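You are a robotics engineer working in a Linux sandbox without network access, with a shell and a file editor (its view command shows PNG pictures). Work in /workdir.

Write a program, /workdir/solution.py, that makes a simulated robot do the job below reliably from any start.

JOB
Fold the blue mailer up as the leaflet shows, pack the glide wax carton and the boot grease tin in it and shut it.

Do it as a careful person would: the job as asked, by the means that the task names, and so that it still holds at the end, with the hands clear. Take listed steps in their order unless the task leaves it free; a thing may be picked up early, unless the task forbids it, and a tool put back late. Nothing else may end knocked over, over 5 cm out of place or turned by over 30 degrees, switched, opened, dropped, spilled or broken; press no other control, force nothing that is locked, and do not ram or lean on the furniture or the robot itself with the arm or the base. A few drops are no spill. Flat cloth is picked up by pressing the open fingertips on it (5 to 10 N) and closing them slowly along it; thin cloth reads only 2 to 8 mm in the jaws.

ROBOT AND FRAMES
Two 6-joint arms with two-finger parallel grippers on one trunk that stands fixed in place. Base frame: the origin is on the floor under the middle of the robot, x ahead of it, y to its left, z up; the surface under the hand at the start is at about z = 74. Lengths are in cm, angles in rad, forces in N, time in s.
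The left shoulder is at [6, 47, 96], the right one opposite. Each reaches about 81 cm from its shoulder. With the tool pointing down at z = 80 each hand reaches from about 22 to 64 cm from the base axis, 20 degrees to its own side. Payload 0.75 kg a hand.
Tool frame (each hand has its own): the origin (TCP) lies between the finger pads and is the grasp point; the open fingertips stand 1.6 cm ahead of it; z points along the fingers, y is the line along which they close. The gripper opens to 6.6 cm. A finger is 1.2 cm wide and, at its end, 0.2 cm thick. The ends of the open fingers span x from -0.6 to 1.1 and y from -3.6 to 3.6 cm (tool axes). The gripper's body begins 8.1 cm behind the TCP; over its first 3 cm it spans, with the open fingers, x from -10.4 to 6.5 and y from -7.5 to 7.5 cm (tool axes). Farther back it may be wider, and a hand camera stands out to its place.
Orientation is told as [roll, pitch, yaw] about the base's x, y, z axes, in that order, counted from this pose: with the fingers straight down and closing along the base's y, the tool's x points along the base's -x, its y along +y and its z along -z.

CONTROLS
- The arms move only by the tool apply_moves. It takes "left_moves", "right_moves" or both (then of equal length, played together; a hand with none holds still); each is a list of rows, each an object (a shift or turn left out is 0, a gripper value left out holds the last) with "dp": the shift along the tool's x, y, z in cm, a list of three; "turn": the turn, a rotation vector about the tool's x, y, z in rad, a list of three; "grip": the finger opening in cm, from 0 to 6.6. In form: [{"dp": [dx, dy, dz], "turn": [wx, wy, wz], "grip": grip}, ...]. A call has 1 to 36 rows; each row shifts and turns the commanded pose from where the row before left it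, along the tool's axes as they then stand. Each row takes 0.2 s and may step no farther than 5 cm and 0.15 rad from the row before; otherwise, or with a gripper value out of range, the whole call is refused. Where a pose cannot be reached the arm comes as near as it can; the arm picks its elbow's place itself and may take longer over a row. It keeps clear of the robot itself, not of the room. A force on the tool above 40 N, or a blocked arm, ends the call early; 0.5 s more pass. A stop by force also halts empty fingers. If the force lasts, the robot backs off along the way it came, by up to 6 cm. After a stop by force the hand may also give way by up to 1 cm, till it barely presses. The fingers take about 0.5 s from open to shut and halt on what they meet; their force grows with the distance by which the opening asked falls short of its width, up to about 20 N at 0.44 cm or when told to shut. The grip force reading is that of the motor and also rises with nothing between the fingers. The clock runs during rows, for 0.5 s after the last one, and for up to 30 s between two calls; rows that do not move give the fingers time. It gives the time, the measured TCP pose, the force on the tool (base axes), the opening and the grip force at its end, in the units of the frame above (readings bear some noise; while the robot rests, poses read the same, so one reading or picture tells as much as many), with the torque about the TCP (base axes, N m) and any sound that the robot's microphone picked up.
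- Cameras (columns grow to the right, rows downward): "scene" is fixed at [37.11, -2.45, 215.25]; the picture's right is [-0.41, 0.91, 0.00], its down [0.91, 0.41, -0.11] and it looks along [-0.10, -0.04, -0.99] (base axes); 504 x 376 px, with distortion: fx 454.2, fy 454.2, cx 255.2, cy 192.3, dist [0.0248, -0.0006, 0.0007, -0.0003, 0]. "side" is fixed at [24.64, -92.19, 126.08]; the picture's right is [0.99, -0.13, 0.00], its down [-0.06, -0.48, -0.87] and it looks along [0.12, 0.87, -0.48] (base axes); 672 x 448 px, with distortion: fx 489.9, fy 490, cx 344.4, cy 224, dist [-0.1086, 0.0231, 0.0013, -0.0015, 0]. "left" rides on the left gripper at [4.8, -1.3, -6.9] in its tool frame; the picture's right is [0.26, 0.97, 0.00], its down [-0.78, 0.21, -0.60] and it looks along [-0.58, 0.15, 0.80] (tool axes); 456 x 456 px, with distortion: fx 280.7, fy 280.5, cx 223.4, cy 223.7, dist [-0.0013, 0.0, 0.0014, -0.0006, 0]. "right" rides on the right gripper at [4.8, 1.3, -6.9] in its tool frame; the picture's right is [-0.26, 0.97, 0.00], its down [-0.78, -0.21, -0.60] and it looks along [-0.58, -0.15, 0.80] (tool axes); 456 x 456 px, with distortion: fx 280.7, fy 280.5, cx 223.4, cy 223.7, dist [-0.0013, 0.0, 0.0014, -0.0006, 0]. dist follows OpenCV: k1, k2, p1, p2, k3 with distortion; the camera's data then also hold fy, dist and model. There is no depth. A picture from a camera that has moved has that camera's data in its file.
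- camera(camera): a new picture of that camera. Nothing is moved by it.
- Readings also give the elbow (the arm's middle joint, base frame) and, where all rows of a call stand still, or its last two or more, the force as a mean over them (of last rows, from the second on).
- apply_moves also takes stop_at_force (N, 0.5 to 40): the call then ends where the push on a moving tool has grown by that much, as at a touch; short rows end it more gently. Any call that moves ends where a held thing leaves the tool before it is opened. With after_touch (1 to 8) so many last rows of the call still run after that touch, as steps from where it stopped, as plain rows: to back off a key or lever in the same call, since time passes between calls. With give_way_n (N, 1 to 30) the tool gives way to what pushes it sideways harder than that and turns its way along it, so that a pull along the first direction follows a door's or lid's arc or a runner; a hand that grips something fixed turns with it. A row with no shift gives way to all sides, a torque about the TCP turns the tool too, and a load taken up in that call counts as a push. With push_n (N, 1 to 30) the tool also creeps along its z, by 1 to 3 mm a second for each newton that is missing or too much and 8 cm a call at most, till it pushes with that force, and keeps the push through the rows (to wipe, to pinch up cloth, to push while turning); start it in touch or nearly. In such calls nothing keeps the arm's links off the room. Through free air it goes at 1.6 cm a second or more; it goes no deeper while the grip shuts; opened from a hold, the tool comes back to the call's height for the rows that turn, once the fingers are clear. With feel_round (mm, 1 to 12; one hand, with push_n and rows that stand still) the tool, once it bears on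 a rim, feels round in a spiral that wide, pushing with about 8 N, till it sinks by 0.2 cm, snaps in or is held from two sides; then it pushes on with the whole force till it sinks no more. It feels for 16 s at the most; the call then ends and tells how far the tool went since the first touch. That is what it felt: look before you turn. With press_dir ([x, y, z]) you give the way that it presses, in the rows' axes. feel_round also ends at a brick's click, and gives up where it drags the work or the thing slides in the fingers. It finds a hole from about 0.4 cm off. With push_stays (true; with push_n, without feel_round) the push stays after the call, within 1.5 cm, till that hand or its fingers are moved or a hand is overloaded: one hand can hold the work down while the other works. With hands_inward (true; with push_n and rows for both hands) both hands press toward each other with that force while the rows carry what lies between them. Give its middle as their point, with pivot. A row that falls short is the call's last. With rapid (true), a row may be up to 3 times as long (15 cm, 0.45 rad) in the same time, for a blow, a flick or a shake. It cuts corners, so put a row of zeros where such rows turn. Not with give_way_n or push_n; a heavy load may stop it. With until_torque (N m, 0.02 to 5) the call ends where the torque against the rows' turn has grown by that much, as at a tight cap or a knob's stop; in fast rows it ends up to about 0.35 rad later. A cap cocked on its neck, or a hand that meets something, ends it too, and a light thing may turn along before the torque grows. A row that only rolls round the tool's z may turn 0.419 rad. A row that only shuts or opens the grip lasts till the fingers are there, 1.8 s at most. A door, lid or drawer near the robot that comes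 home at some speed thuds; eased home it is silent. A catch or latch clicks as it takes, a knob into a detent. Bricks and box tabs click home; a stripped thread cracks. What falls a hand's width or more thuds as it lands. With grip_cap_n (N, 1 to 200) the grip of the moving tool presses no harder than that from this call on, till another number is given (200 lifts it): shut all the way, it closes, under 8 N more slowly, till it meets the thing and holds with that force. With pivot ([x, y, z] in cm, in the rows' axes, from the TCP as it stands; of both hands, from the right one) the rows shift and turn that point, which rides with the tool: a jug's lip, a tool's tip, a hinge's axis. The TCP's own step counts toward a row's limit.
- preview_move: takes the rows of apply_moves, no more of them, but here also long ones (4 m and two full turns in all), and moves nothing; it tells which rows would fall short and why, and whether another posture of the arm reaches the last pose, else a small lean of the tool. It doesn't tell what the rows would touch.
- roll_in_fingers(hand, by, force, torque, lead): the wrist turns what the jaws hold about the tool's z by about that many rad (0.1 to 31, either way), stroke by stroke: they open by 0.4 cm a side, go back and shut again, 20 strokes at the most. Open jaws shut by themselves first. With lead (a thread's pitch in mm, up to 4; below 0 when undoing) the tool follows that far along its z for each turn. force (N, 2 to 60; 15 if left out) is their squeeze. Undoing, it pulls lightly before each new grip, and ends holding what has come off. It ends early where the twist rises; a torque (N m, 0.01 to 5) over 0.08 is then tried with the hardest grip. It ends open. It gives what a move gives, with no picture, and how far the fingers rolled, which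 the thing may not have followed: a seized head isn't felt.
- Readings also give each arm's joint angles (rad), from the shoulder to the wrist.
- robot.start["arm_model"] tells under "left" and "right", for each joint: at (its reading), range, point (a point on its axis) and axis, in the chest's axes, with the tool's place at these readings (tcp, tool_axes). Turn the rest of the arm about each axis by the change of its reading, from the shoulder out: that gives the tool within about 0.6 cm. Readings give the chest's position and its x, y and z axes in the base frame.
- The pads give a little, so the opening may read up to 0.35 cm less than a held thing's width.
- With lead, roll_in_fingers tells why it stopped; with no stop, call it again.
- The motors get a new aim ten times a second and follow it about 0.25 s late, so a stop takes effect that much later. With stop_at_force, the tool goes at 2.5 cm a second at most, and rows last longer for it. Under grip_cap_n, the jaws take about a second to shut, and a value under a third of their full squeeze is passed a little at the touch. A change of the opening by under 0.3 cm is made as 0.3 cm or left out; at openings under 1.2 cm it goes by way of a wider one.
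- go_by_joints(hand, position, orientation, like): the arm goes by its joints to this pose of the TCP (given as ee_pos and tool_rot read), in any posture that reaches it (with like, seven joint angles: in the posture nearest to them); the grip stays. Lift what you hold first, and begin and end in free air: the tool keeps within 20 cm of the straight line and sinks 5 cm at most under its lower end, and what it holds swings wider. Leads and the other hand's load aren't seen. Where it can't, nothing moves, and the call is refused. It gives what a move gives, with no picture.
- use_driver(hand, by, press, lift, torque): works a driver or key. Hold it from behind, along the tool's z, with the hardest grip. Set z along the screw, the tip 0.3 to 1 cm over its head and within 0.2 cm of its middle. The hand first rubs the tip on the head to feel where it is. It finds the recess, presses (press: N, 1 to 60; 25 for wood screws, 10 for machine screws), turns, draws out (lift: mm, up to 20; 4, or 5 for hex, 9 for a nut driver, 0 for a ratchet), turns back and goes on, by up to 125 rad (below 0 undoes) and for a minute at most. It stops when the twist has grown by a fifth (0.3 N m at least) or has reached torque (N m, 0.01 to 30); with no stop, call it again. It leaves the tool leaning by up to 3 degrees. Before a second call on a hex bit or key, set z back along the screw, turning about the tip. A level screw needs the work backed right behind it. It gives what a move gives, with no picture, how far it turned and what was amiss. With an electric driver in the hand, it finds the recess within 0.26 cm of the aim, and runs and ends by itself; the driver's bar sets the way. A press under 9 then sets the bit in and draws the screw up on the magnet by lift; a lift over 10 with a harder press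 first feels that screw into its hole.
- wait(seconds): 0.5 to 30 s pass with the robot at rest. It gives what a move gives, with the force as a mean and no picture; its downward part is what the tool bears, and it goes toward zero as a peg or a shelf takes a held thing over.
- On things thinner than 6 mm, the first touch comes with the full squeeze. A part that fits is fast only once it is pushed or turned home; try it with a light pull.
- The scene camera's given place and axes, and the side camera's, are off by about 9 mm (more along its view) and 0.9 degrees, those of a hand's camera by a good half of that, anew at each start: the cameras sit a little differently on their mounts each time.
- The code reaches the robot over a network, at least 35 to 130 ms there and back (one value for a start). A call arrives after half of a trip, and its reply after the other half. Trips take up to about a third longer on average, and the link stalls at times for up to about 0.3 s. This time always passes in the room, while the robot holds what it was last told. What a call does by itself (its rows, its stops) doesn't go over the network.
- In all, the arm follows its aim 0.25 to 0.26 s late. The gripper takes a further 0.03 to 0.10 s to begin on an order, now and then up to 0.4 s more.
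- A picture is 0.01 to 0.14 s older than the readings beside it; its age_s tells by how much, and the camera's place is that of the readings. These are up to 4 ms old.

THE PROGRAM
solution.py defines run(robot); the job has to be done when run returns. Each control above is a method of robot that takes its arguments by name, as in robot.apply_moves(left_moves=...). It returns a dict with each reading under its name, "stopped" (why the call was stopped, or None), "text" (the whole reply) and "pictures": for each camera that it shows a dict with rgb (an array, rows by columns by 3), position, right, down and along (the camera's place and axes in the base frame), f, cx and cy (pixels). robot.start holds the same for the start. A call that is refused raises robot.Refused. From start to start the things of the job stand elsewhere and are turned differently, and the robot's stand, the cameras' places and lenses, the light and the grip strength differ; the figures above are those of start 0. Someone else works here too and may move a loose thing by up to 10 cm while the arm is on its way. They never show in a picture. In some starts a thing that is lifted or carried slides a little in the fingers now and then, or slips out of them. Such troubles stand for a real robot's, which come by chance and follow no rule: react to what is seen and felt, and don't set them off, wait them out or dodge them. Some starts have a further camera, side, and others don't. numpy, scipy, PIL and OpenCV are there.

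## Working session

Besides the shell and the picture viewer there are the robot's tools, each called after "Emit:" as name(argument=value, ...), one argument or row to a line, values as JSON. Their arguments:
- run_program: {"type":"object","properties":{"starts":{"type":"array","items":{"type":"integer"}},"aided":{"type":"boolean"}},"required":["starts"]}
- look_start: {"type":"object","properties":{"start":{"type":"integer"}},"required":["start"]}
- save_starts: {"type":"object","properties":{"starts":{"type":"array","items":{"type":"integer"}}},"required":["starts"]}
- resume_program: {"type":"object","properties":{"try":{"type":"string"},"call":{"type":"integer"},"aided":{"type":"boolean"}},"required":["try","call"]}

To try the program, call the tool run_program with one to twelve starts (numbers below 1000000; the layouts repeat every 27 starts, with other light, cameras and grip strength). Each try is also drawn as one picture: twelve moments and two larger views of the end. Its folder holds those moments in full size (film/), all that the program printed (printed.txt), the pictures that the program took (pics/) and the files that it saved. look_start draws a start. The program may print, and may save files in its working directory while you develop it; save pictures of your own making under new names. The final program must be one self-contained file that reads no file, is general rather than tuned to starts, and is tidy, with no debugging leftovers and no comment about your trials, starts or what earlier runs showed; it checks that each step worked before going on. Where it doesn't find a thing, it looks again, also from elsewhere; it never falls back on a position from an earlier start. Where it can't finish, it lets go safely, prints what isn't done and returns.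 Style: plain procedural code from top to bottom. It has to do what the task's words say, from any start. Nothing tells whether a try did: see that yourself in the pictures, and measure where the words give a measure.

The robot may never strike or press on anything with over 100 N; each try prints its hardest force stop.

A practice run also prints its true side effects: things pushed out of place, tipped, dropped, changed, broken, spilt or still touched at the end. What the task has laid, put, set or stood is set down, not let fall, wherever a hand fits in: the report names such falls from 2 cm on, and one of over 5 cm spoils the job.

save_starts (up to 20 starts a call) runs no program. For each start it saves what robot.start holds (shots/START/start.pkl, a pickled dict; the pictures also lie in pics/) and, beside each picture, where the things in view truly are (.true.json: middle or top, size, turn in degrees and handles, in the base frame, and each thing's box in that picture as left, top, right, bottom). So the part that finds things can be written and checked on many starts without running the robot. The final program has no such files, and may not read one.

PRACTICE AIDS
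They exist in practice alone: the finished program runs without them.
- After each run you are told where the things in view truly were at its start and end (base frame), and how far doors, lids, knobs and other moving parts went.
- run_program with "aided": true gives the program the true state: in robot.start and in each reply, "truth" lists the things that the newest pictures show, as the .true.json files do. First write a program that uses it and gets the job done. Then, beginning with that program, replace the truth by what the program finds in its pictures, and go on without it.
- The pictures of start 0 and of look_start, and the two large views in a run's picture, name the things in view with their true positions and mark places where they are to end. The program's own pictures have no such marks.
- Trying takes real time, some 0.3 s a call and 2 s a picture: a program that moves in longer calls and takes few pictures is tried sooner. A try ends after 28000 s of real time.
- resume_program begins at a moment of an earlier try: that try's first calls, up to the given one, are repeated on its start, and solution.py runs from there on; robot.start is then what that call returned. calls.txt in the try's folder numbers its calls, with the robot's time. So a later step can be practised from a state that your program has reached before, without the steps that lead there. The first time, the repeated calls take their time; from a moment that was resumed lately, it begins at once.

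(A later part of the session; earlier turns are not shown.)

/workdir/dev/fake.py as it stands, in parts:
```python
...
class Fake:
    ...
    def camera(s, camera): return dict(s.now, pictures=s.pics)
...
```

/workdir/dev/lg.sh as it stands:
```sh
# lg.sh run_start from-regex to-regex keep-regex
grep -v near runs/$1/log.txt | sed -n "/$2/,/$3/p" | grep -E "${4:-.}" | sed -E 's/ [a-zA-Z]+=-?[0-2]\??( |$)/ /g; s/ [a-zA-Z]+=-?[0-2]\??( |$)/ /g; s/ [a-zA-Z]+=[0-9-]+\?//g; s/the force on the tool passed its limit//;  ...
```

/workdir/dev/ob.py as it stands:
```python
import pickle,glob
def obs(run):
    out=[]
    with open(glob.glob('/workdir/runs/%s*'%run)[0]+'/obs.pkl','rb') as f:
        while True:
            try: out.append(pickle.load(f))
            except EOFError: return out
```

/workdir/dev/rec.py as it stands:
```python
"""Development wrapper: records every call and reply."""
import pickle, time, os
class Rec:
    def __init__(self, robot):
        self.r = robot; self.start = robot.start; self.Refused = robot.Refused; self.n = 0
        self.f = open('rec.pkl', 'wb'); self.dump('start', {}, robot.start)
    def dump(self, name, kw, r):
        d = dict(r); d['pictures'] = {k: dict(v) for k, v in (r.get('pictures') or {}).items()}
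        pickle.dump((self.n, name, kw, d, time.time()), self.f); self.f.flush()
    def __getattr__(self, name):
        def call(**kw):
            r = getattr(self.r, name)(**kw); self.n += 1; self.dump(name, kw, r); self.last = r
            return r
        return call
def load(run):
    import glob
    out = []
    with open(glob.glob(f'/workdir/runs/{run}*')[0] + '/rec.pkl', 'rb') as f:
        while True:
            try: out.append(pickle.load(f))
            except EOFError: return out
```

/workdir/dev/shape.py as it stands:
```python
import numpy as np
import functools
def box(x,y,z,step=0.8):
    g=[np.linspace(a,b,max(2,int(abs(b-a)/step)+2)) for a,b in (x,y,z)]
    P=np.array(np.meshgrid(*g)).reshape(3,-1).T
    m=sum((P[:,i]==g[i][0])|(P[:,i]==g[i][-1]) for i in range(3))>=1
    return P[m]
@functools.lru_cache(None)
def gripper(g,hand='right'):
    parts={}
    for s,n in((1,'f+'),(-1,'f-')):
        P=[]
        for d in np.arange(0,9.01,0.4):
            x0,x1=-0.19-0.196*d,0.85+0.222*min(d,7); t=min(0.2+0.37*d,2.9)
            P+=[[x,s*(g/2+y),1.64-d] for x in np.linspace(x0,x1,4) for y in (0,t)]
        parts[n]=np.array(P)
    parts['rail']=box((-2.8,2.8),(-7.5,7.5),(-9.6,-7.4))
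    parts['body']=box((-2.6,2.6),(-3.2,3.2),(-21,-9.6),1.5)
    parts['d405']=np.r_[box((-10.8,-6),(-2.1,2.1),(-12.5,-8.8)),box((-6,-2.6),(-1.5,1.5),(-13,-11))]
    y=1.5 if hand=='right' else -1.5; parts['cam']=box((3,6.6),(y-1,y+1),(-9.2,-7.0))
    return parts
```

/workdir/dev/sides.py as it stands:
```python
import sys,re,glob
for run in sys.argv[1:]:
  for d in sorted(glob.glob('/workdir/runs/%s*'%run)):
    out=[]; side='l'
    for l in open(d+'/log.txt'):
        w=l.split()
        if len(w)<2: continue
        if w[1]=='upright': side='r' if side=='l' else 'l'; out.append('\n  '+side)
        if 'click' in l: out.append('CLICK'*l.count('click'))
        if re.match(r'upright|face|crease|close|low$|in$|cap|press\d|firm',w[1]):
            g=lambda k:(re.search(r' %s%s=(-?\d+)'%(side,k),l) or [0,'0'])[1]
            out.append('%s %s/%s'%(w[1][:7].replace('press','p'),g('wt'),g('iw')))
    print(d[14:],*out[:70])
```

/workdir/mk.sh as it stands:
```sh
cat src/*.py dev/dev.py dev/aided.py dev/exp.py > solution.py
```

```bash
cd /workdir; ls runs/050_start15 | head -30; grep -n -A22 "def drag_blank" runs/050_start15/solution.py 2>/dev/null | head -40; for r in runs/050* runs/049* runs/048*; do echo $r; grep -E "dragged|lag|drag" $r/log.txt | cut -c1-110 | head -6; done
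```

```text
calls.txt
film
film.png
log.txt
obs.pkl
pics
printed.txt
rec.pkl
solution.py
state_clear_table.pkl
state_get_ready.pkl
807:def drag_blank():
808-    """With a fingertip of each hand on the blank, slide it toward its lined-up place."""
809-    first, paths, ends = S['place'], {}, {}
810-    points = {h: drag_point(h) for h in HANDS}
811-
812-    def on_blank(h, up=0):
813-        R = about(EX, -SIDE[h] * 10) @ DOWN
814-        return to_world(points[h] + EZ * up) - R @ TIP, R, 0
815-    for h in HANDS:
816-        come(h, on_blank(h, 1.2))
817-        touch_down(h)
818-    for h in HANDS:
819-        S['place'] = LINED_UP
820-        ends[h] = on_blank(h)[0]
821-        S['place'] = first
822-        force = 10 - 4 * unit(ends[h] - on_blank(h)[0]) @ unit(ends[h] - ARM[h]['point'][0])
823-        go(h, pressed(h, on_blank(h), force), step=0.5)
824-        paths[h] = joint_path(h, carried(lambda part: pressed(h, on_blank(h), force), LINED_UP), 1.0)
825-    n = max(len(path) for path in paths.values())
826-    play({h: [path[i * len(path) // n] for i in range(n)] for h, path in paths.items()}); sh('dragged', 'right')
827-    for _ in range(2):
828-        lag = {h: np.clip(ends[h] - pose(h)[0], -2, 2) * [1, 1, 0] for h in HANDS}
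829-        play({h: joint_path(h, [(here(h)[0] + lag[h], here(h)[1], 0)], 0.5) for h in HANDS}); sh('lag', 'right')
runs/050_start0
155 dragged [4.85,-21.89,0.37] e [1.4,-0.9,0.6] F [-4,-9,12] 0.0 M[30.4,-4.3],10  
156 lag [4.69,-21.53,0.34] e [2.2,-1.8,0.6] F [10,-6,12] 0.0 M[30.3,-4],10  
157 lag [3.91,-20.17,0.36] e [2,-1.5,0.6] F [8,-5,9] 0.0 M[30.2,-3.9],10  
runs/050_start10
136 dragged [0.22,-12.87,0.33] e [0.5,0.5,0.6] F [-8,-6,10] 0.0 M[33.8,-2.6],-17  
137 lag [0.18,-13.07,0.36] e [0.6,0.5,0.6] F [5,7,-3] 0.0 M[33.8,-2.8],-17  
138 lag [0.18,-13.13,0.34] e [0.8,0.4,0.6] F [6,8,-3] 0.0 M[33.7,-2.8],-17  
163 dragged [4.55,-20.11,0.39] e [0.8,0.7,0.6] F [-6,-4,2] 0.0 M[31.5,-2.6],-7  
164 lag [3.72,-20.52,0.44] e [0.4,0.6,0.6] F [7,6,-6] 0.0 M[31.5,-2.6],-7  
165 lag [4.18,-20.42,0.44] e [0.5,0.7,0.6] F [-5,-4,2] 0.0 M[31.5,-2.6],-7  
runs/050_start15
144 dragged [4.14,-20.71,0.17] e [0.4,0.1,0.3] F [-7,-5,3] 0.0 M[24.2,-6],-2  
145 lag [4.13,-20.52,0.2] e [0.5,0.1,0.4] F [-5,-4,3] 0.0 M[24.2,-6],-2  
146 lag [4.05,-20.56,0.16] e [0.5,0,0.3] F [5,3,0] 0.0 M[24.2,-6],-2  
172 dragged [4.47,-20.6,0.49] e [0.8,0.2,0.6] F [-6,-3,3] 0.0 M[24.3,-4.4],-3  
173 lag [3.94,-20.43,0.5] e [0.6,0.3,0.6] F [9,5,-6] 0.0 M[24.4,-4.4],-3  
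174 lag [4.18,-20.4,0.6] e [0.7,0.4,0.7] F [-4,-2,-2] 0.0 M[24.4,-4.4],-3  
runs/050_start18
144 dragged [3.46,-12.46,0.24] e [-0.2,0.9,0.7] F [-9,-5,11] 0.0 M[29,-0.5],-6  
145 lag [4.06,-12.83,0.18] e [-0.2,1.1,0.6] F [-8,-4,9] 0.0 M[29.1,-0.9],-4  
146 lag [4.05,-12.92,0.22] e [-0.2,1.1,0.7] F [5,10,5] 0.0 M[29.1,-1],-4  
173 dragged [0.47,-20.4,0.58] e [0.7,0.4,0.7] F [-6,-5,2] 0.0 M[29.1,-1.5],-3  
174 lag [-0.18,-20.56,0.53] e [0.5,0.3,0.7] F [8,5,-5] 0.0 M[29.1,-1.5],-3  
175 lag [0.23,-20.33,0.6] e [0.6,0.5,0.8] F [-6,-4,3] 0.0 M[29.1,-1.5],-3  
runs/050_start2
142 dragged [-3.54,-20.19,0.14] e [0.8,0.8,0.5] F [6,6,-4] 0.0 M[34,-0.2],27  
143 lag [-4.03,-20.45,0.15] e [0.7,0.8,0.5] F [5,5,-4] 0.0 M[33.7,-0.6],28  
144 lag [-4.05,-20.55,0.14] e [0.6,0.7,0.5] F [-4,-2,-3] 0.0 M[33.2,-0.8],29  
171 dragged [0.4,-20.22,0.48] e [0.8,0.8,1] F [7,4,-4] 0.0 M[30.1,-2.4],16  
172 lag [0.02,-20.43,0.43] e [0.8,0.8,0.9] F [6,5,-3] 0.0 M[29.9,-2.5],16  
173 lag [0.02,-20.43,0.43] e [0.7,0.8,0.9] F [5,4,-3] 0.0 M[29.9,-2.5],16  
runs/050_start25
134 dragged [3.96,-20.77,-0.02] e [0.3,-0,0.2] F [-6,-5,3] 0.0 M[26,-3.2],5  
135 lag [4.1,-20.5,-0] e [0.3,0,0.2] F [-6,-4,3] 0.0 M[26.1,-2.9],4  
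136 lag [4.1,-20.5,-0] e [0.4,0,0.2] F [3,-0,1] 0.0 M[26.1,-2.8],4  
162 dragged [4.28,-20.36,0.52] e [0.5,0.4,0.7] F [-8,-4,2] 0.0 M[26.2,-2.9],4  
163 lag [3.95,-20.54,0.51] e [0.4,0.4,0.7] F [7,5,-7] 0.0 M[26.2,-2.9],4  
164 lag [4.16,-20.44,0.61] e [0.5,0.4,0.8] F [-5,-3,-2] 0.0 M[26.2,-2.9],4  
runs/049_start0
139 dragged [-4.11,-32.89,0.48] e [-0,0,-0] F [-1,-0,1] 0.0 M[32.4,-14.7],5  stopped in row 4 (right hand): th
140 lag [-5.03,-30.46,1.03] e [0.6,0.2,0.5] F [6,2,-7] 0.0 M[32.5,-14.7],6  
141 lag [-5.31,-28.38,0.82] e [0.5,0.2,0.3] F [-4,-4,4] 0.0 M[32.5,-14.7],6  
167 dragged [-3.66,-32.65,0.46] e [0,-0,-0] F [-0,1,1] 0.0 M[32.5,-14.4],6  stopped in row 4 (right hand): the
168 lag [-4.81,-30.34,0.94] e [0.5,0.1,0.5] F [8,3,-6] 0.0 M[32.5,-14.4],6  
169 lag [-5.06,-28.22,0.8] e [0.6,0.1,0.3] F [-5,-4,4] 0.0 M[32.5,-14.4],6  
runs/049_start10
145 dragged [3.75,-20.67,0.25] e [0.3,0.2,0.7] F [-12,-10,19] 0.0 M[31.8,-2.2],-1  
146 lag [4.13,-20.49,0.26] e [0.3,0.2,0.7] F [-10,-9,19] 0.0 M[31.6,-2.1],1  
147 lag [4.14,-20.48,0.29] e [-0,-0,0] F [2,0,14] 0.0 M[31.6,-2.1],1  
172 dragged [-4.34,-19.46,0.3] e [0.1,1.6,1] F [-11,-3,16] 0.0 M[30.7,-2.1],4  
173 lag [-3.81,-20.69,0.26] e [0.2,1.4,1] F [0,7,5] 0.0 M[30.3,-2.7],7  
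174 lag [-3.77,-20.74,0.26] e [0.4,1.1,1] F [2,7,5] 0.0 M[30.3,-2.7],7  
runs/049_start15
126 dragged [-8.22,-28.01,0.43] e [-0,-0,0] F [-0,-2,6] 0.0 M[24.1,-11.6],3  stopped in row 4 (right hand): th
127 lag [-5.21,-26.15,0.83] e [0.6,0.4,0.4] F [-5,-3,2] 0.0 M[24.1,-11.6],4  
128 lag [-2.94,-24.46,0.89] e [0.6,0.4,0.5] F [-6,-4,3] 0.0 M[24.1,-11.6],4  
152 dragged [-7.44,-27.84,0.43] e [0,0,0] F [-5,-3,17] 0.02 M[24.3,-11.4],4  stopped in row 3 (right hand): th
153 lag [-4.75,-26.43,0.76] e [0.4,-0.2,0.3] F [-6,-3,3] 0.0 M[24.4,-11.4],4  
154 lag [-2.41,-24.78,0.87] e [0.4,-0.1,0.4] F [-6,-3,3] 0.0 M[24.4,-11.4],4  
runs/049_start18
133 dragged [3.17,-12.36,0.32] e [-0.4,1.1,1] F [-10,-5,15] 0.0 M[29.4,-0.3],-5  
134 lag [4.14,-12.85,0.32] e [-0.3,1.2,1] F [-8,-2,12] 0.0 M[29.7,-0.9],-1  
135 lag [4.21,-13.22,0.29] e [-0,-0,-0] F [5,9,4] 0.0 M[29.6,-1.3],-1  
160 dragged [-0.56,-20.39,0.25] e [-0,0.5,0.8] F [-14,-4,19] 0.0 M[29.7,-1.8],6  
161 lag [-0.02,-20.46,0.25] e [-0.1,0.5,0.8] F [-14,-4,20] 0.0 M[29.8,-1.8],7  
162 lag [0.05,-20.51,0.23] e [-0.1,0.5,0.8] F [-14,-4,21] 0.0 M[29.9,-1.8],7  
runs/049_start2
135 dragged [11.45,-9.33,0.75] e [0,0,0] F [-8,-8,3] 0.0 M[33.8,9.4],35  stopped in row 5 (left hand): the for
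136 lag [9.42,-10.44,1.18] e [0.2,0.6,0.4] F [9,9,-6] 0.0 M[33.8,9.4],35  
137 lag [7.24,-12.08,1.29] e [0.3,0.6,0.5] F [8,7,-6] 0.0 M[33.8,9.4],35  
163 dragged [7.92,-11.99,0.76] e [0,-0,0] F [-7,-7,3] 0.0 M[33.4,7],31  stopped in row 8 (left hand): the forc
164 lag [5.99,-13.1,1.26] e [0.3,0.6,0.5] F [8,8,-6] 0.0 M[33.4,7],31  
165 lag [3.74,-14.78,1.26] e [0.3,0.5,0.5] F [8,6,-5] 0.0 M[33.4,7],31  
runs/049_start24
140 dragged [2.94,-19.34,0.16] e [-0.7,1.4,0.7] F [-14,-2,18] 0.0 M[27.9,-1.1],7  
141 lag [4.15,-20.19,0.21] e [-0.6,1.7,0.8] F [-11,0,16] 0.0 M[28.7,-1.9],8  
142 lag [4.39,-21.08,0.25] e [-0.2,1.2,0.8] F [5,7,4] 0.0 M[28.5,-2.8],10  
runs/048_start0
149 dragged [3.42,-9.72,0.39] e [2,-0.6,0.9] F [-3,-11,20] 0.0 M[28.9,-3.3],10  
runs/048_start10
141 dragged [5.78,-7.83,0.36] e [1.3,-0.2,0.9] F [-5,-10,13] 0.0 M[32.5,-2],-22  
166 dragged [4.12,-7.95,0.37] e [0.7,0.3,0.9] F [-5,-7,3] 0.0 M[31.3,-1.8],-18  
190 dragged [3.88,-8.05,0.41] e [0.7,0.3,0.9] F [-6,-7,4] 0.0 M[30.9,-1.7],-15  
runs/048_start2
133 dragged [-0.24,-8.53,0.45] e [0.6,0.6,0.9] F [6,5,3] 0.0 M[31.6,-0.7],24  
158 dragged [0.83,-8.64,0.41] e [0.7,0.5,0.9] F [5,7,-4] 0.0 M[30.1,-2.1],20  
182 dragged [1.18,-8.51,0.5] e [0.7,0.6,1] F [6,6,-5] 0.0 M[29.1,-2.6],17  
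runs/048_start24
131 dragged [6,-7.19,0.29] e [-1.1,1.6,0.8] F [-12,-3,13] 0.0 M[26.4,-0.8],3  
155 dragged [2.2,-7.18,0.29] e [-0.9,1.6,0.8] F [-10,-3,14] 0.0 M[27,-1.1],4  
177 dragged [2.17,-7.25,0.35] e [-0.5,1.6,0.8] F [-8,-3,14] 0.0 M[27.3,-1.1],4  
```

```bash
cd /workdir; W=190 dev/lg.sh 051_start15 "195 wall" XXXX | head -30; W=190 dev/lg.sh 051_start25 "233 obs" XXXX
```

```text
195 wall t52 [5.78,-9.13,3.58] e [0,-0.1,-0] F [1,4,2] 0.19 M[27.4,-3.1],4 B=59 rbe=89 
197 down t20 [7.47,-9.04,2.97] e [-0.1,-0.1,-0.1] F [-6,-8,-1] 0.19 M[27.4,-3.1],4 B=27 rbe=90 
204 obs l M[27.4,-2.9],4 B=27 rbe=89
213 rocked t-14 [9.48,-9,4.98] e [0.2,-0,0] F [-11,-10,1] 0.19 M[30,0],-1,t36 B=26 rbe=87 
217 obs l M[30,0],-1,t36 B=26 rbe=87
225 pinched t35 [-6.73,5.95,12.93] e [0.2,0.3,0] F [1,-6,1] 0.38 M[29.8,0],0,t36 B=26 F=9 L=3 rbe=86 
230 down t0 [-5.59,5.84,4.65] e [0.2,-0.1,1] F [-5,13,22] 0.29 M[29.3,0.2],-2 B=26 F=87 rbe=86 
231 over t-48 [-2.78,6.18,2.98] e [0.2,0.1,0.8] F [-4,5,16] 0.24 M[28.7,0.7],0 B=25 F=139 lfe=-4 rbe=86 rfe=-4 
232 over t-49 [-2.99,6.59,1.11] e [-1.3,0.2,0.7] F [-10,8,23] 1.9 M[28.8,0.7],-1 B=16 F=146 lfe=-25 rbe=86 rfe=-25 
235 over t-48 [-3.35,7.09,1.2] e [-0.4,1,-1] F [-0,1,-4] 1.8 M[28.5,1.3],1,t1 B=18 F=148 lfe=-32 rbe=86 rfe=-32 
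236 back t3 [-6.15,6.39,3.46] e [-0.3,0.7,-0.6] F [5,-9,-7] 1.8 M[25.2,0.6],-1,t51 B=17 F=148 lfe=-33 rbe=86 rfe=-33 
239 slid t3 [-6.22,6.36,3.44] e [0.2,-0.5,0.7] F [1,-1,-5] 0.19 M[33,-0.3],-7,t5 B=20 F=82 lfe=-16 low=5 rbe=86 rfe=-17 
243 obs r M[33.1,-0.4],-7,t5 B=20 F=81 lfe=-16 low=5 rbe=86 rfe=-17
249 ear [-2.6,-5.89,3.92] e [0.5,-0,0.2] F [-5,-8,3] 0.0 M[33.4,-0.7],-7,t7 B=23 F=78 lfe=-16 low=4 rbe=86 rfe=154 
257 obs r M[33.3,-0.8],-7,t9 B=23 F=77 lfe=-16 low=4 rbe=86 rfe=92
260 TROUBLE the right hand cannot reach [26.1 -5.6 78.2]
233 obs r M[33.1,0.9],-7 B=26 F=87 rbe=86 rfe=87
248 obs l M[33,0.8],-7 B=26 F=86 rbe=86 rfe=87
```

```bash
cd /workdir; W=170 dev/lg.sh 050_start25 "pinched t" XXXX | cut -c1-175 | head -70; python3 dev/sides.py 050 049
```

```text
285 pinched t35 [-6.6,5.63,13.7] e [0.1,-0,0.4] F [-0,4,3] 0.31 M[29.1,0],0,t38 B=28 F=9 L=4 rbe=86 
290 down t1 [-5.72,5.01,4.91] e [0.1,-1,1.3] F [-4,8,8] 0.27 M[28.8,-0.3],-1 B=27 F=86 rbe=85 
291 over t-54 [-1.98,5.09,3.25] e [0.7,-1,1.4] F [-8,9,10] 0.27 M[28.6,-0.1],-1 B=27 F=139 lfe=-4 rbe=85 rfe=-4 
293 back t10 [-6.14,5.07,4.91] e [0.2,-0.6,0.9] F [4,-10,0] 0.23 M[28.9,0],1 B=26 F=80 rbe=85 
295 slid t9 [-5.94,5,4.91] e [0.3,-0.9,1.2] F [-5,6,5] 0.23 M[33.6,-0.2],-7 B=26 F=80 rbe=85 
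299 obs r M[33.6,-0.2],-7 B=26 F=80 rbe=85 
299 SAVED raise_walls t 495
299 == fold_ears
305 ear [-3.01,-6.46,3.83] e [0.5,-0.1,0.1] F [-4,-8,4] 0.0 M[34.3,0.2],-4 B=26 F=80 rbe=85 rfe=149 
313 obs r M[34.2,0.1],-5 B=26 F=80 rbe=85 rfe=90
330 obs l M[34.2,0],-5 B=26 F=82 rbe=85 rfe=85
338 under [9.12,13.01,0.41] e [0.5,0.3,-0.1] F [-6,4,6] 3.08 M[34.2,0],-5 B=26 F=82 lbe=3 rbe=85 rfe=85 
339 top [7.92,6.08,3.37] e [0.6,0.2,0.2] F [-8,8,4] 3.04 M[34.5,-0.2],-7 B=22 F=82 lbe=142 rbe=85 rfe=84 
347 obs l M[34.5,-0.2],-7 B=23 F=82 lbe=80 rbe=85 rfe=83
347 SAVED lbe t 594
353 wall t31 [2.06,9.25,2.44] e [0.1,-0.1,0.6] F [0,0,8] 0.2 M[34.4,-0.2],-6 B=72 F=82 lbe=90 rbe=85 rfe=83 
363 obs l M[34.5,-0.3],-7 B=34 F=82 lbe=80 rbe=85 rfe=82
371 wall t32 [1.8,9.19,1.82] e [0.3,-0.2,0.8] F [1,-0,7] 0.2 M[34.5,-0.3],-7 B=82 F=82 lbe=91 rbe=85 rfe=82 
381 obs l M[34.5,-0.3],-7 B=40 F=82 lbe=80 rbe=85 rfe=82
390 wall t30 [1.7,9.12,1.53] e [0.3,-0.3,0.9] F [1,0,6] 0.2 M[34.6,-0.3],-7 B=88 F=82 lbe=91 rbe=85 rfe=82 
394 SAVED fold_ears t 684
394 == lock_sides
398 obs r M[34.6,-0.4],-7 B=88 F=82 lbe=91 rbe=85 rfe=80
399 rolled [1.94,9.21,2.04] e [0.4,-0.2,0.6] F [5,-9,-0] 0.2 M[34.8,-0.5],-8,t6 B=88 F=82 lbe=91 low=2 lwt=3 rbe=85 
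402 under [-2.79,-19.27,1.64] e [0.7,0.5,0.8] F [-2,-3,6] 5.46 M[34.8,-0.5],-8,t6 B=88 F=82 lbe=91 low=2 lwt=3 rfe=80 
405 pinched [-3.09,-17.97,6.54] e [0.4,0.2,0.6] F [3,2,4] 0.2 M[34.9,-0.5],-6,t2 B=88 F=82 lbe=90 low=2 rfe=80 row=31 
406 up [-3.21,-9.59,11.42] e [0.3,0.1,0.7] F [-5,-10,0] 0.2 M[34.7,-0.4],-7,t2 B=90 lbe=91 low=2 rfe=88 row=84 
416 obs r M[34.8,-0.7],-6 B=89 F=80 lbe=89 lwt=1 rbe=85 
422 upright [-0.22,-10.58,10.88] e [0.2,-0,0.1] F [-5,-6,3] 6.55 M[34.8,-0.7],-6 B=89 lbe=89 lwt=1 rbe=89 rfe=88 riw=4 row=81 rwt=4 
423 face [-0.36,-3.92,7.27] e [0.5,-0.1,0.1] F [-4,-7,5] 6.55 M[34.7,-0.6],-6 B=90 F=80 lbe=89 lwt=1 rbe=90 rfe=93 riw=20 row=90 rwt=65 
424 face [-0.6,-4.01,4.83] e [0.2,0.1,0.3] F [2,2,5] 6.59 M[34.7,-0.6],-6 B=90 F=81 lbe=89 lwt=1 rbe=90 rfe=93 riw=40 row=90 rwt=75 
425 close [-0.62,-9.22,1.5] e [0.2,0.2,0.2] F [-4,-5,4] 3.43 M[34.7,-0.4],-7 B=90 F=81 lbe=90 lwt=1 rbe=89 rfe=89 riw=79 row=88 rwt=74 
428 low [-0.83,-9.49,1.04] e [0.1,0.1,0.1] F [6,10,-2] 3.16 M[34.7,-0.4],-7 B=90 F=82 lbe=90 lwt=1 rbe=89 rfe=89 riw=90 row=89 rwt=73 
429 in [-1.1,-9.52,0.86] e [-0.2,0.2,-0.1] F [6,13,-1] 0.94 M[34.5,-0.9],-6,t1 B=90 F=82 lbe=88 low=1 rbe=90 rfe=90 riw=111 row=90 rwt=69 
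432 cap11 [-0.87,-9,1.05] e [-0,0.1,-0] F [-6,-7,2] 0.86 M[34.6,-0.9],-6,t2 B=90 F=82 lbe=88 low=2 rbe=90 rfe=90 riw=111 row=90 rwt=69 
433 press14 [-1,-9.34,0.41] e [0.5,0.7,0.7] F [4,8,11] 0.9 M[34.4,-1.1],-5 B=90 F=82 lbe=87 lwt=1 rbe=90 rfe=90 riw=111 row=90 rwt=69 
434 eased [-0.86,-8.91,0.89] e [-0,-0.2,-0.2] F [-6,-10,3] 1.52 M[34.6,-1],-5,t1 B=90 F=82 lbe=88 low=1 rbe=90 rfe=90 riw=107 row=90 rwt=67 
436 cap7 [-0.88,-9.06,0.92] e [-0,-0,-0.2] F [6,10,-7] 0.86 M[34.6,-0.9],-6,t1 B=90 F=82 lbe=88 low=1 rbe=90 rfe=90 riw=112 row=90 rwt=68 
437 press14 [-1.01,-9.26,0.5] e [0.5,0.8,0.8] F [5,9,10] 0.86 M[34.5,-1],-6 B=90 F=82 lbe=87 lwt=1 rbe=90 rfe=90 riw=112 row=90 rwt=68 
438 press20 [-0.96,-9.19,0.54] e [0.8,1.2,1.4] F [4,8,17] 0.86 M[34.5,-1],-6 B=90 F=82 lbe=87 lwt=1 rbe=90 rfe=90 riw=111 row=90 rwt=69 
439 press26 [-0.92,-9.26,0.43] e [1.1,1.6,1.9] F [7,10,19] 0.9 M[34.5,-1],-6 B=90 F=82 lbe=87 lwt=1 rbe=90 rfe=90 riw=110 row=90 rwt=70 
440 eased [-0.66,-8.65,1.64] e [0.2,0.1,0.5] F [-7,-10,-1] 1.56 M[34.8,-0.8],-5,t2 B=90 F=82 lbe=88 low=2 rbe=90 rfe=90 riw=107 row=90 rwt=67 
442 cap15 [-0.86,-8.93,1.36] e [-0,0.1,0.3] F [-0,-1,-5] 0.86 M[34.7,-0.8],-6,t1 B=90 F=82 lbe=88 low=1 rbe=90 rfe=90 riw=112 row=90 rwt=68 
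443 press14 [-0.88,-9.18,0.92] e [0.6,0.8,1.2] F [2,4,16] 0.86 M[34.5,-1],-6 B=90 F=82 lbe=87 lwt=1 rbe=90 rfe=90 riw=112 row=90 rwt=68 
444 press20 [-0.85,-9.19,0.71] e [0.9,1.2,1.6] F [4,7,20] 0.86 M[34.5,-1],-6 B=90 F=82 lbe=87 lwt=1 rbe=90 rfe=90 riw=111 row=90 rwt=69 
445 press26 [-0.87,-9.19,0.53] e [1.2,1.6,2] F [6,10,20] 0.86 M[34.5,-1],-6 B=90 F=82 lbe=87 lwt=1 rbe=90 rfe=90 riw=110 row=90 rwt=70 
446 press32 [-0.87,-9.19,0.35] e [1.5,2,2.4] F [9,13,25] 0.9 M[34.5,-1],-6 B=90 F=82 lbe=87 lwt=1 rbe=90 rfe=90 riw=108 row=90 rwt=72 
447 eased [-0.58,-8.63,1.92] e [0.3,0.1,0.8] F [-6,-10,2] 1.52 M[34.7,-0.8],-6,t2 B=90 F=83 lbe=89 low=2 rbe=90 rfe=90 riw=108 row=90 rwt=70 
454 firm [-0.94,-8.93,1.36] e [0.2,0.6,0.6] F [7,12,-1] 0.82 M[34.6,-0.8],-6 B=91 F=82 lbe=88 lwt=1 rbe=90 rfe=90 riw=114 row=90 rwt=66 
454 SAVED right t 811
463 obs l M[34.4,-0.4],4 B=90 F=82 lbe=80 rbe=90 rfe=90 riw=113 row=90 rwt=67
470 ear [-2.81,6.36,3.79] e [0.7,0,0.2] F [-6,9,4] 0.0 M[35,-0.5],3 B=88 F=83 lbe=80 lfe=155 rbe=90 rfe=90 riw=112 row=90 rwt=68 
478 obs l M[34.9,-0.5],4 B=87 F=83 lbe=80 lfe=92 rbe=90 rfe=90 riw=112 row=90 rwt=68
482 obs l M[34.9,-0.5],4 B=87 F=83 lbe=80 lfe=92 rbe=90 rfe=90 riw=112 row=90 rwt=68
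483 rolled [-0.75,-9.1,1.32] e [0,-0.1,0] F [7,9,-0] 0.82 M[35,-0.6],4,t7 B=87 F=83 lfe=92 rbe=90 rfe=90 riw=112 row=90 rwt=68 
486 under [-2.78,19.04,1.78] e [0.8,-0.8,0.8] F [-3,3,6] 5.5 M[34.9,-0.7],4,t7 B=86 F=83 lbe=80 lfe=92 rbe=90 rfe=90 riw=112 row=90 rwt=68 
489 pinched [-3.03,17.6,6.67] e [0.5,-0.5,0.6] F [2,-1,5] 0.2 M[35.1,-0.7],4,t3 B=82 F=83 lbe=80 lfe=92 low=33 rbe=90 rfe=90 riw=110 row=90 rwt=70 
490 up [-3.11,9.31,11.42] e [0.4,-0.2,0.7] F [-6,10,-1] 0.2 M[35,-0.7],4,t4 F=83 lbe=89 lfe=92 low=87 rbe=90 rfe=90 riw=108 row=90 rwt=72 
500 obs l M[34.9,-0.8],4 B=82 F=83 lfe=92 rbe=90 rfe=90 riw=110 row=90 rwt=70
506 upright [-0.2,10.34,11.13] e [0.3,-0.2,0.3] F [-5,6,4] 6.59 M[34.9,-0.8],4 F=83 lbe=88 lfe=92 liw=3 low=85 lwt=4 rbe=90 rfe=90 riw=110 row=90 rwt=70 
507 face [-0.35,3.65,7.65] e [0.5,-0.1,0.5] F [-5,8,5] 6.59 M[34.9,-0.9],4 F=83 lbe=95 lfe=95 liw=12 low=91 lwt=69 rbe=90 rfe=90 riw=110 row=90 rwt=70 
508 face [-0.38,3.83,5.22] e [0.5,-0.2,0.7] F [2,-1,5] 6.59 M[34.9,-0.9],4 B=82 F=83 lbe=99 lfe=98 liw=25 low=91 lwt=81 rbe=90 rfe=90 riw=110 row=90 rwt=70 
511 close [-0.06,9.51,1.99] e [0.8,0.1,0.6] F [2,1,3] 3.31 M[34.9,-1],4 B=82 F=83 lbe=92 lfe=92 liw=70 low=90 lwt=80 rbe=90 rfe=90 riw=110 row=90 rwt=70 
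516 low [-0.68,9.59,1.07] e [1,0.3,0.6] F [2,2,3] 3.28 M[34.8,-1],5 B=82 F=83 lbe=91 lfe=91 liw=79 low=90 lwt=79 rbe=90 rfe=90 riw=110 row=90 rwt=70 
518 in [-1.04,9.51,1.03] e [0.6,0.2,0.6] F [-3,6,3] 1.01 M[34.7,-1.1],5 B=82 F=83 lbe=90 lfe=90 liw=110 low=90 lwt=69 rbe=90 rfe=90 riw=110 row=90 rwt=70 
521 cap11 [-0.64,8.97,1.4] e [0.2,-0.1,0.3] F [2,-2,-8] 0.86 M[34.9,-1.1],4,t1 B=82 F=83 lbe=90 lfe=90 liw=111 low=90 lwt=69 rbe=90 rfe=90 riw=110 row=90 rwt=70 
522 press14 [-0.93,9.08,1.02] e [0.6,-0.9,1.3] F [5,-10,6] 0.86 M[34.7,-1],4 B=82 F=83 lbe=90 lfe=90 liw=111 low=90 lwt=69 rbe=90 rfe=90 riw=111 row=90 rwt=69 
523 press20 [-0.98,9.07,0.85] e [0.8,-1.4,1.8] F [6,-10,13] 0.9 M[34.7,-1],4 B=82 F=83 lbe=90 lfe=90 liw=110 low=90 lwt=70 rbe=90 rfe=90 riw=111 row=90 rwt=69 
524 press26 [-0.98,9.03,0.67] e [1.1,-1.8,2.2] F [6,-9,14] 0.9 M[34.7,-1],4 B=82 F=83 lbe=90 lfe=90 liw=109 low=90 lwt=71 rbe=90 rfe=90 riw=111 row=90 rwt=69 
525 press32 [-1.18,9.33,0.28] e [1.2,-2,2.4] F [2,-4,18] 0.94 M[34.5,-0.8],4 B=82 F=83 lbe=90 lfe=90 liw=109 low=90 lwt=72 rbe=90 rfe=90 riw=111 row=90 rwt=69 
050_start0 
  r upright 4/3 face 72/16 face 83/34 close 92/60 low 93/67 in 74/106 cap11 74/107 p14 77/104 CLICKCLICK p20 80/100 firm 81/100 
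  l upright 40/0 face 40/0 face 40/0 close 40/0 low 40/0 in 40/0 cap11 40/0 p14 40/0 cap7 40/0 p14 40/0 cap15 40/0 p14 40/0 firm 40/0
050_start10 
  r upright 3/3 face 70/12 face 81/29 close 83/68 low 87/75 in 74/106 cap11 74/106 p14 75/105 p20 76/104 p26 77/103 p32 79/101 cap7 79/102 p14 80/100 CLICKCLICK p20 80/100 firm 80/100 
  l upright 4/3 face 72/12 face 98/12 close 98/53 low 98/61 CLICKCLICK CLICKCLICK in 82/98 firm 83/97
050_start15
050_start18 
  r upright 3/3 face 70/14 face 83/30 close 91/59 low 93/69 in 72/109 cap11 72/108 p14 73/107 p20 75/105 p26 77/103 cap7 78/102 p14 79/101 p20 80/101 CLICKCLICK p26 80/100 firm 81/99 
  l upright 3/3 face 76/12 face 100/15 close 99/52 low 99/61 in 82/99 firm 83/97
050_start2
050_start25 
  r upright 4/4 face 65/20 face 75/40 close 74/79 low 73/90 in 69/111 cap11 69/111 p14 69/111 cap7 68/112 p14 68/112 p20 69/111 p26 70/110 cap15 68/112 p14 68/112 p20 69/111 p26 70/110 p32 72/108 firm 66/114 
  l upright 4/3 face 69/12 face 81/25 close 80/70 low 79/79 in 69/110 cap11 69/111 p14 69/111 p20 70/110 p26 71/109 p32 72/109 cap7 71/109 p14 71/109 p20 71/109 p26 72/108 cap15 71/109 p14 71/109 p20 72/109 p26 72/108 p32 74/106 p38 75/105 firm 73/107
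049_start0
049_start10
049_start15
049_start18 
  r upright 3/3 face 66/18 face 75/38
049_start2
049_start24 
  r upright 3/3 face 73/12 face 84/29 close 89/63 low 91/67 in 71/109 cap11 71/109 p14 74/107 p20 78/102 CLICKCLICK p26 80/100 firm 81/99 
  l upright 3/3 face 75/11 face 98/14 close 98/52 low 98/61 in 72/108 cap11 72/108 p14 76/105 p20 80/100 CLICKCLICK p26 80/100 firm 82/99
```

```bash
cd /workdir; cat > dev/exp.py <<'E'
def run(robot):
    for n in ('side', 'right', 'scene', 'left'):
        try: robot.camera(camera=n)
        except Exception as e: print(e)
E
./mk.sh; sed -n 228,240p runs/051_start15/calls.txt | cut -c1-150
```

```text
228 373.6 s apply_moves
229 377.6 s apply_moves
230 382.2 s apply_moves
231 386.2 s apply_moves
232 389.7 s apply_moves
233 396.3 s wait
234 398.3 s apply_moves
235 399.5 s apply_moves
236 403.6 s apply_moves
237 406.0 s apply_moves
238 407.4 s apply_moves
239 408.2 s apply_moves
240 409.2 s apply_moves
```

Emit:
resume_program(
  try="051_start15",
  call=236,
  aided=true,
)

```text
start 15: the program ran to its end; ended at 404 s after 4 calls; force stops 6, the hardest at 53 N; side effects: coach mailer is still touched; coach mailer front is still touched; coach mailer back is still touched; picture: runs/052_start15/film.png
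truly, at the start (base frame, cm): blue mailer middle [23.9, -11.8, 74.1], turned -87.0 degrees; glide wax carton middle [37.9, 14.7, 74.9], turned 82.0 degrees; blue mailer inside top [24.3, -11.8, 74.3], turned -87.0 degrees; boot grease tin middle [36.0, -32.2, 74.9], turned 59.0 degrees; blue mailer left back ear middle [32.0, 0.1, 74.1], turned to 0.0 degrees (shut 90.0, open 0.0); blue mailer right lid wing middle [41.9, -21.5, 74.1], turned to 0.0 degrees (shut 90.0, open 0.0); blue mailer left lid wing middle [40.9, -0.5, 74.1], turned to 0.0 degrees (shut 90.0, open 0.0); blue mailer right back ear middle [33.1, -22.9, 74.1], turned to 0.0 degrees (shut 90.0, open 0.0); blue mailer right inner wall middle [24.8, -31.2, 74.1], turned to 0.0 degrees (shut 90.0, open 0.0); blue mailer left wall top middle [23.1, 4.1, 74.1], turned to 0.0 degrees (shut 90.0, open 0.0); blue mailer left outer wall middle [23.3, 0.6, 74.1], turned to -0.0 degrees (shut 90.0, open 0.0); blue mailer left inner wall middle [23.0, 7.5, 74.1], turned to 0.0 degrees (shut 90.0, open 0.0); blue mailer right wall top middle [24.7, -27.8, 74.1], turned to 0.0 degrees (shut 90.0, open 0.0); blue mailer right outer wall middle [24.5, -24.3, 74.1], turned to -0.0 degrees (shut 90.0, open 0.0); blue mailer back wall middle [32.7, -11.4, 74.1], turned to -0.0 degrees (shut 90.0, open 0.0); blue mailer lid middle [41.3, -11.0, 74.1], turned to -0.0 degrees (shut 90.0, open 0.0)
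truly, at the end (base frame, cm): blue mailer middle [25.2, 0.6, 78.9], turned -91.0 degrees; glide wax carton middle [39.0, 20.0, 74.9], turned 79.0 degrees; blue mailer inside top [25.3, 0.6, 79.3], turned -91.0 degrees; boot grease tin middle [36.0, -32.2, 74.9], turned 59.0 degrees; blue mailer front wall middle [22.0, 0.6, 77.6], turned to 148.2 degrees (shut 90.0, open 0.0); blue mailer left front ear middle [20.9, 11.7, 77.4], turned to -33.0 degrees (shut 90.0, open 0.0); blue mailer left outer wall middle [25.4, 13.1, 78.7], turned to 0.3 degrees (shut 90.0, open 0.0); blue mailer back wall middle [29.9, 0.6, 86.2], turned to 17.2 degrees (shut 90.0, open 0.0); blue mailer left back ear middle [30.1, 12.1, 85.9], turned to 0.4 degrees (shut 90.0, open 0.0); blue mailer left inner wall middle [25.6, 20.0, 78.6], turned to 0.0 degrees (shut 90.0, open 0.0); blue mailer right front ear middle [20.4, -10.5, 77.9], turned to -33.0 degrees (shut 90.0, open 0.0); blue mailer right back ear middle [27.3, -8.5, 87.2], turned to 85.6 degrees (shut 90.0, open 0.0); blue mailer right outer wall middle [24.9, -11.9, 79.2], turned to 0.8 degrees (shut 90.0, open 0.0); blue mailer left lid wing middle [33.3, 11.2, 94.1], turned to 1.3 degrees (shut 90.0, open 0.0); blue mailer lid middle [33.1, 0.7, 94.3], turned to -0.3 degrees (shut 90.0, open 0.0); blue mailer right wall top middle [24.8, -15.4, 79.3], turned to -0.0 degrees (shut 90.0, open 0.0)
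truly, parts that move: blue mailer left back ear turns from 90 (shut) to 0 (open) degrees: 0 at the start, 0 to 1.4 on the way, 0.4 at the end; blue mailer right lid wing turns from 90 (shut) to 0 (open) degrees: 0 at the start, 0 to 0 on the way, 0 at the end; blue mailer left lid wing turns from 90 (shut) to 0 (open) degrees: 0 at the start, 0 to 1.4 on the way, 1.3 at the end; blue mailer right back ear turns from 90 (shut) to 0 (open) degrees: 0 at the start, 0 to 155.9 on the way, 85.6 at the end; blue mailer right inner wall turns from 90 (shut) to 0 (open) degrees: 0 at the start, 0 to 0.1 on the way, 0.1 at the end; blue mailer left wall top turns from 90 (shut) to 0 (open) degrees: 0 at the start, -0.1 to 0.2 on the way, 0.1 at the end; blue mailer left outer wall turns from 90 (shut) to 0 (open) degrees: -0 at the start, -0 to 0.8 on the way, 0.3 at the end; blue mailer left inner wall turns from 90 (shut) to 0 (open) degrees: 0 at the start, 0 to 0.1 on the way, 0 at the end
```

```bash
cd /workdir; ls runs/052_start15/pics; cat dev/mont.py
```

```text
276_side.json
276_side.png
277_right.json
277_right.png
278_scene.json
278_scene.png
279_left.json
279_left.png
import sys,glob,cv2,numpy as np,os
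# usage: mont.py run pattern cols size [first last]
d=glob.glob(f'/workdir/runs/{sys.argv[1]}*')[0]
fs=sorted(f for p in sys.argv[2].split(',') for f in glob.glob(f'{d}/pics/*{p}*.png'))
if len(sys.argv)>5: fs=[f for f in fs if int(sys.argv[5])<=int(os.path.basename(f).split('_')[0])<=int(sys.argv[6])]
cols=int(sys.argv[3]);sz=int(sys.argv[4])
ims=[]
for f in fs:
    i=cv2.imread(f)
    if i.shape[0]==i.shape[1]: i=i[::-1,::-1]
    else:
        h,w=i.shape[:2]; i=i[:,(w-h)//2:(w+h)//2]
    i=cv2.resize(i,(sz,sz),interpolation=cv2.INTER_AREA if sz<i.shape[0] else cv2.INTER_CUBIC).copy()
    cv2.putText(i,os.path.basename(f)[:-4],(3,14),0,0.5,(0,255,255),1); ims.append(i)
while len(ims)%cols: ims.append(ims[0]*0)
cv2.imwrite('/workdir/v/a.png',np.vstack([np.hstack(ims[i:i+cols]) for i in range(0,len(ims),cols)]))
```

```bash
cd /workdir; python3 dev/mont.py 052 side,right 2 456
```

```text
(no output)
```

View /workdir/v/a.png

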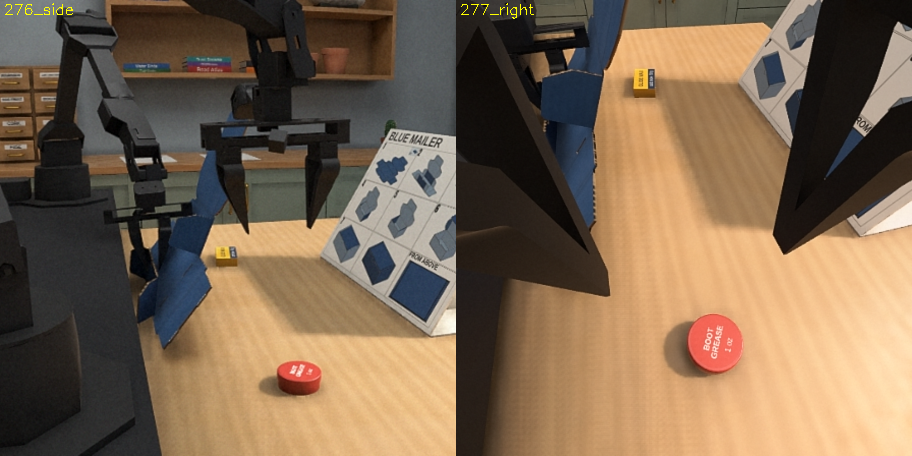

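```bash
cd /workdir; cat > /tmp/sg.py <<'E'
import sys,glob; sys.path.insert(0,'/workdir/dev')
from ob import obs
import numpy as np
np.set_printoptions(precision=0,suppress=True,linewidth=200)
J=[0,1,3,4,5,6]
for run in ['050_start0','050_start10','050_start18','050_start25','049_start24','051_start15','051_start2']:
    O=obs(run)
    for h in ('left','right'):
        X=[]
        for o in O:
            if o.get('h')==h:
                a=o['ARM'][h]; q=np.array(o['now'][h+'_joint angles'])[J]
                X.append(np.r_[(q-a['goal']-a['lead'])*1000,a['way']])
        X=np.array(X)
        if len(X)<5: continue
        out=[]
        for j in range(6):
            A=np.c_[np.ones(len(X)),-X[:,6+j]]; c=np.linalg.lstsq(A,X[:,j],rcond=None)[0]
            out.append('%4.0f/%2.0f±%1.0f'%(c[0],c[1],np.std(X[:,j]-A@c)))
        print(run.ljust(12),h[0],len(X),*out)
E
python3 /tmp/sg.py
```

```text
050_start0   l 19   -3/ 1±4   -5/ 9±4   10/ 8±4    9/-1±4   -4/ 6±4   -8/ 2±7
050_start0   r 18    3/ 2±4    6/10±7    1/ 7±5   -1/-2±10   -4/ 1±3    1/ 7±9
050_start10  l 25   -2/ 4±3   -2/ 6±4    8/ 4±5    3/ 3±6   -5/ 0±5   -5/ 2±5
050_start10  r 23    0/ 2±4    4/ 8±4    1/ 7±4    2/ 1±5    0/ 4±4    0/-1±6
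050_start18  l 23   -5/ 1±4    4/ 8±6    2/ 5±7    8/-0±8    0/ 5±4   -9/ 3±7
050_start18  r 26   -3/ 2±3   -1/ 7±3    2/ 5±4    4/ 3±3    0/ 3±4   -8/ 0±5
050_start25  l 18   -0/ 2±3   -3/ 9±3    7/ 6±3    8/ 2±4   -5/ 3±3   -2/ 4±5
050_start25  r 22   -3/ 3±4   -2/ 5±4    5/ 5±4    5/ 2±6    1/ 4±3   -4/ 5±5
049_start24  l 21   -0/ 2±3   -1/ 8±4    3/ 7±4    0/-1±7   -2/ 1±5   -3/ 2±6
049_start24  r 20   -3/ 3±3    5/ 7±4    9/ 4±4    5/ 2±4   -2/ 2±2   -0/ 7±6
051_start15  r 10    9/ 1±9    3/10±7    6/ 1±4   -5/ 3±4   -6/ 2±6    5/ 1±4
051_start2   r 9   -6/ 4±11    1/ 9±6    8/ 7±1    4/ 2±4   -5/ 2±6   -8/ 2±4
```

```bash
cd /workdir; cat dev/rec.py dev/sagfit.py dev/sag2.py dev/env.py
```

```text
"""Development wrapper: records every call and reply."""
import pickle, time, os
class Rec:
    def __init__(self, robot):
        self.r = robot; self.start = robot.start; self.Refused = robot.Refused; self.n = 0
        self.f = open('rec.pkl', 'wb'); self.dump('start', {}, robot.start)
    def dump(self, name, kw, r):
        d = dict(r); d['pictures'] = {k: dict(v) for k, v in (r.get('pictures') or {}).items()}
        pickle.dump((self.n, name, kw, d, time.time()), self.f); self.f.flush()
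    def __getattr__(self, name):
        def call(**kw):
            r = getattr(self.r, name)(**kw); self.n += 1; self.dump(name, kw, r); self.last = r
            return r
        return call
def load(run):
    import glob
    out = []
    with open(glob.glob(f'/workdir/runs/{run}*')[0] + '/rec.pkl', 'rb') as f:
        while True:
            try: out.append(pickle.load(f))
            except EOFError: return out
import sys; sys.path.insert(0,'/workdir/dev')
exec(open('/workdir/src/a_base.py').read())
from rec import load
class R0: pass
def data(run):
    rec=load(run); r=R0(); r.start=rec[0][3]; set_up(r)
    cmd={h:read_pose(h) for h in HANDS}; q={h:joints(h) for h in HANDS}; out=[]
    hist={h:[q[h]] for h in HANDS}
    for n,name,kw,rep,t in rec[1:]:
        S['now']=rep
        if name=='go_by_joints':
            h=kw['hand']; cmd[h]=np.array(kw['position']),from_rpy(kw['orientation']); q[h]=solve_arm(h,*cmd[h],joints(h))[0]; hist[h].append(q[h])
        if name!='apply_moves': continue
        for h in HANDS:
            rows=kw.get(h+'_moves')
            if not rows: continue
            p,R=cmd[h]
            for row in rows:
                p=p+R@np.array(row.get('dp',[0,0,0])); R=R@turn(row.get('turn',[0,0,0])); q[h]=solve_arm(h,p,R,q[h])[0]; hist[h].append(q[h])
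            cmd[h]=p,R
            if not rep['stopped']: out.append((n,h,q[h].copy(),joints(h),np.array(hist[h]),rep[h+'_ft_force'],chain(h,joints(h))))
        if rep['stopped']:
            for h in HANDS: cmd[h]=read_pose(h); q[h]=joints(h); hist[h]=[q[h]]
    return out
if __name__=='__main__':
    np.set_printoptions(linewidth=200,suppress=True)
    for n,h,qc,qm,hist,F,ch in data(sys.argv[1]):
        if n>int(sys.argv[2]): break
        d=hist[-1]-hist[-2]
        print(n,h[0],np.round(qc,1),'e',np.round(1000*(qm-qc)).astype(int),'d',np.round(1000*d).astype(int))
exec(open('/workdir/dev/sagfit.py').read().split("if __name__")[0])
np.set_printoptions(linewidth=200,suppress=True)
for run in sys.argv[1:]:
    D=data(run)
    for h in HANDS:
        rows=[]
        for n,hh,qc,qm,hist,F,ch in D:
            if hh!=h or ch[0][2]<80: continue
            w=np.zeros(6)
            for d in np.diff(hist,axis=0): w=np.clip(w+d/0.012,-1,1)
            rows.append((qm-qc,w))
        if len(rows)<5: continue
        E=np.array([r[0] for r in rows])*1000; W=np.array([r[1] for r in rows])
        res=[np.linalg.lstsq(np.c_[np.ones(len(E)),-W[:,j]],E[:,j],rcond=None)[0] for j in range(6)]
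        sd=[np.std(E[:,j]-np.c_[np.ones(len(E)),-W[:,j]]@res[j]) for j in range(6)]
        print(run,h[0],len(E),'sag',np.round([r[0] for r in res]),'rub',np.round([r[1] for r in res]),'sd',np.round(sd))
import sys, os, pickle, numpy as np
sys.path.insert(0, '/workdir/dev')
exec(compile(open('/workdir/solution.py').read(), '/workdir/solution.py', 'exec'), globals())
def state(run, tag):
    import glob
    s, a = pickle.load(open(glob.glob('/workdir/runs/%s*' % run)[0] + '/state_%s.pkl' % tag, 'rb')); S.update(s); ARM.update(a)
np.set_printoptions(precision=2, suppress=True, linewidth=150)
```

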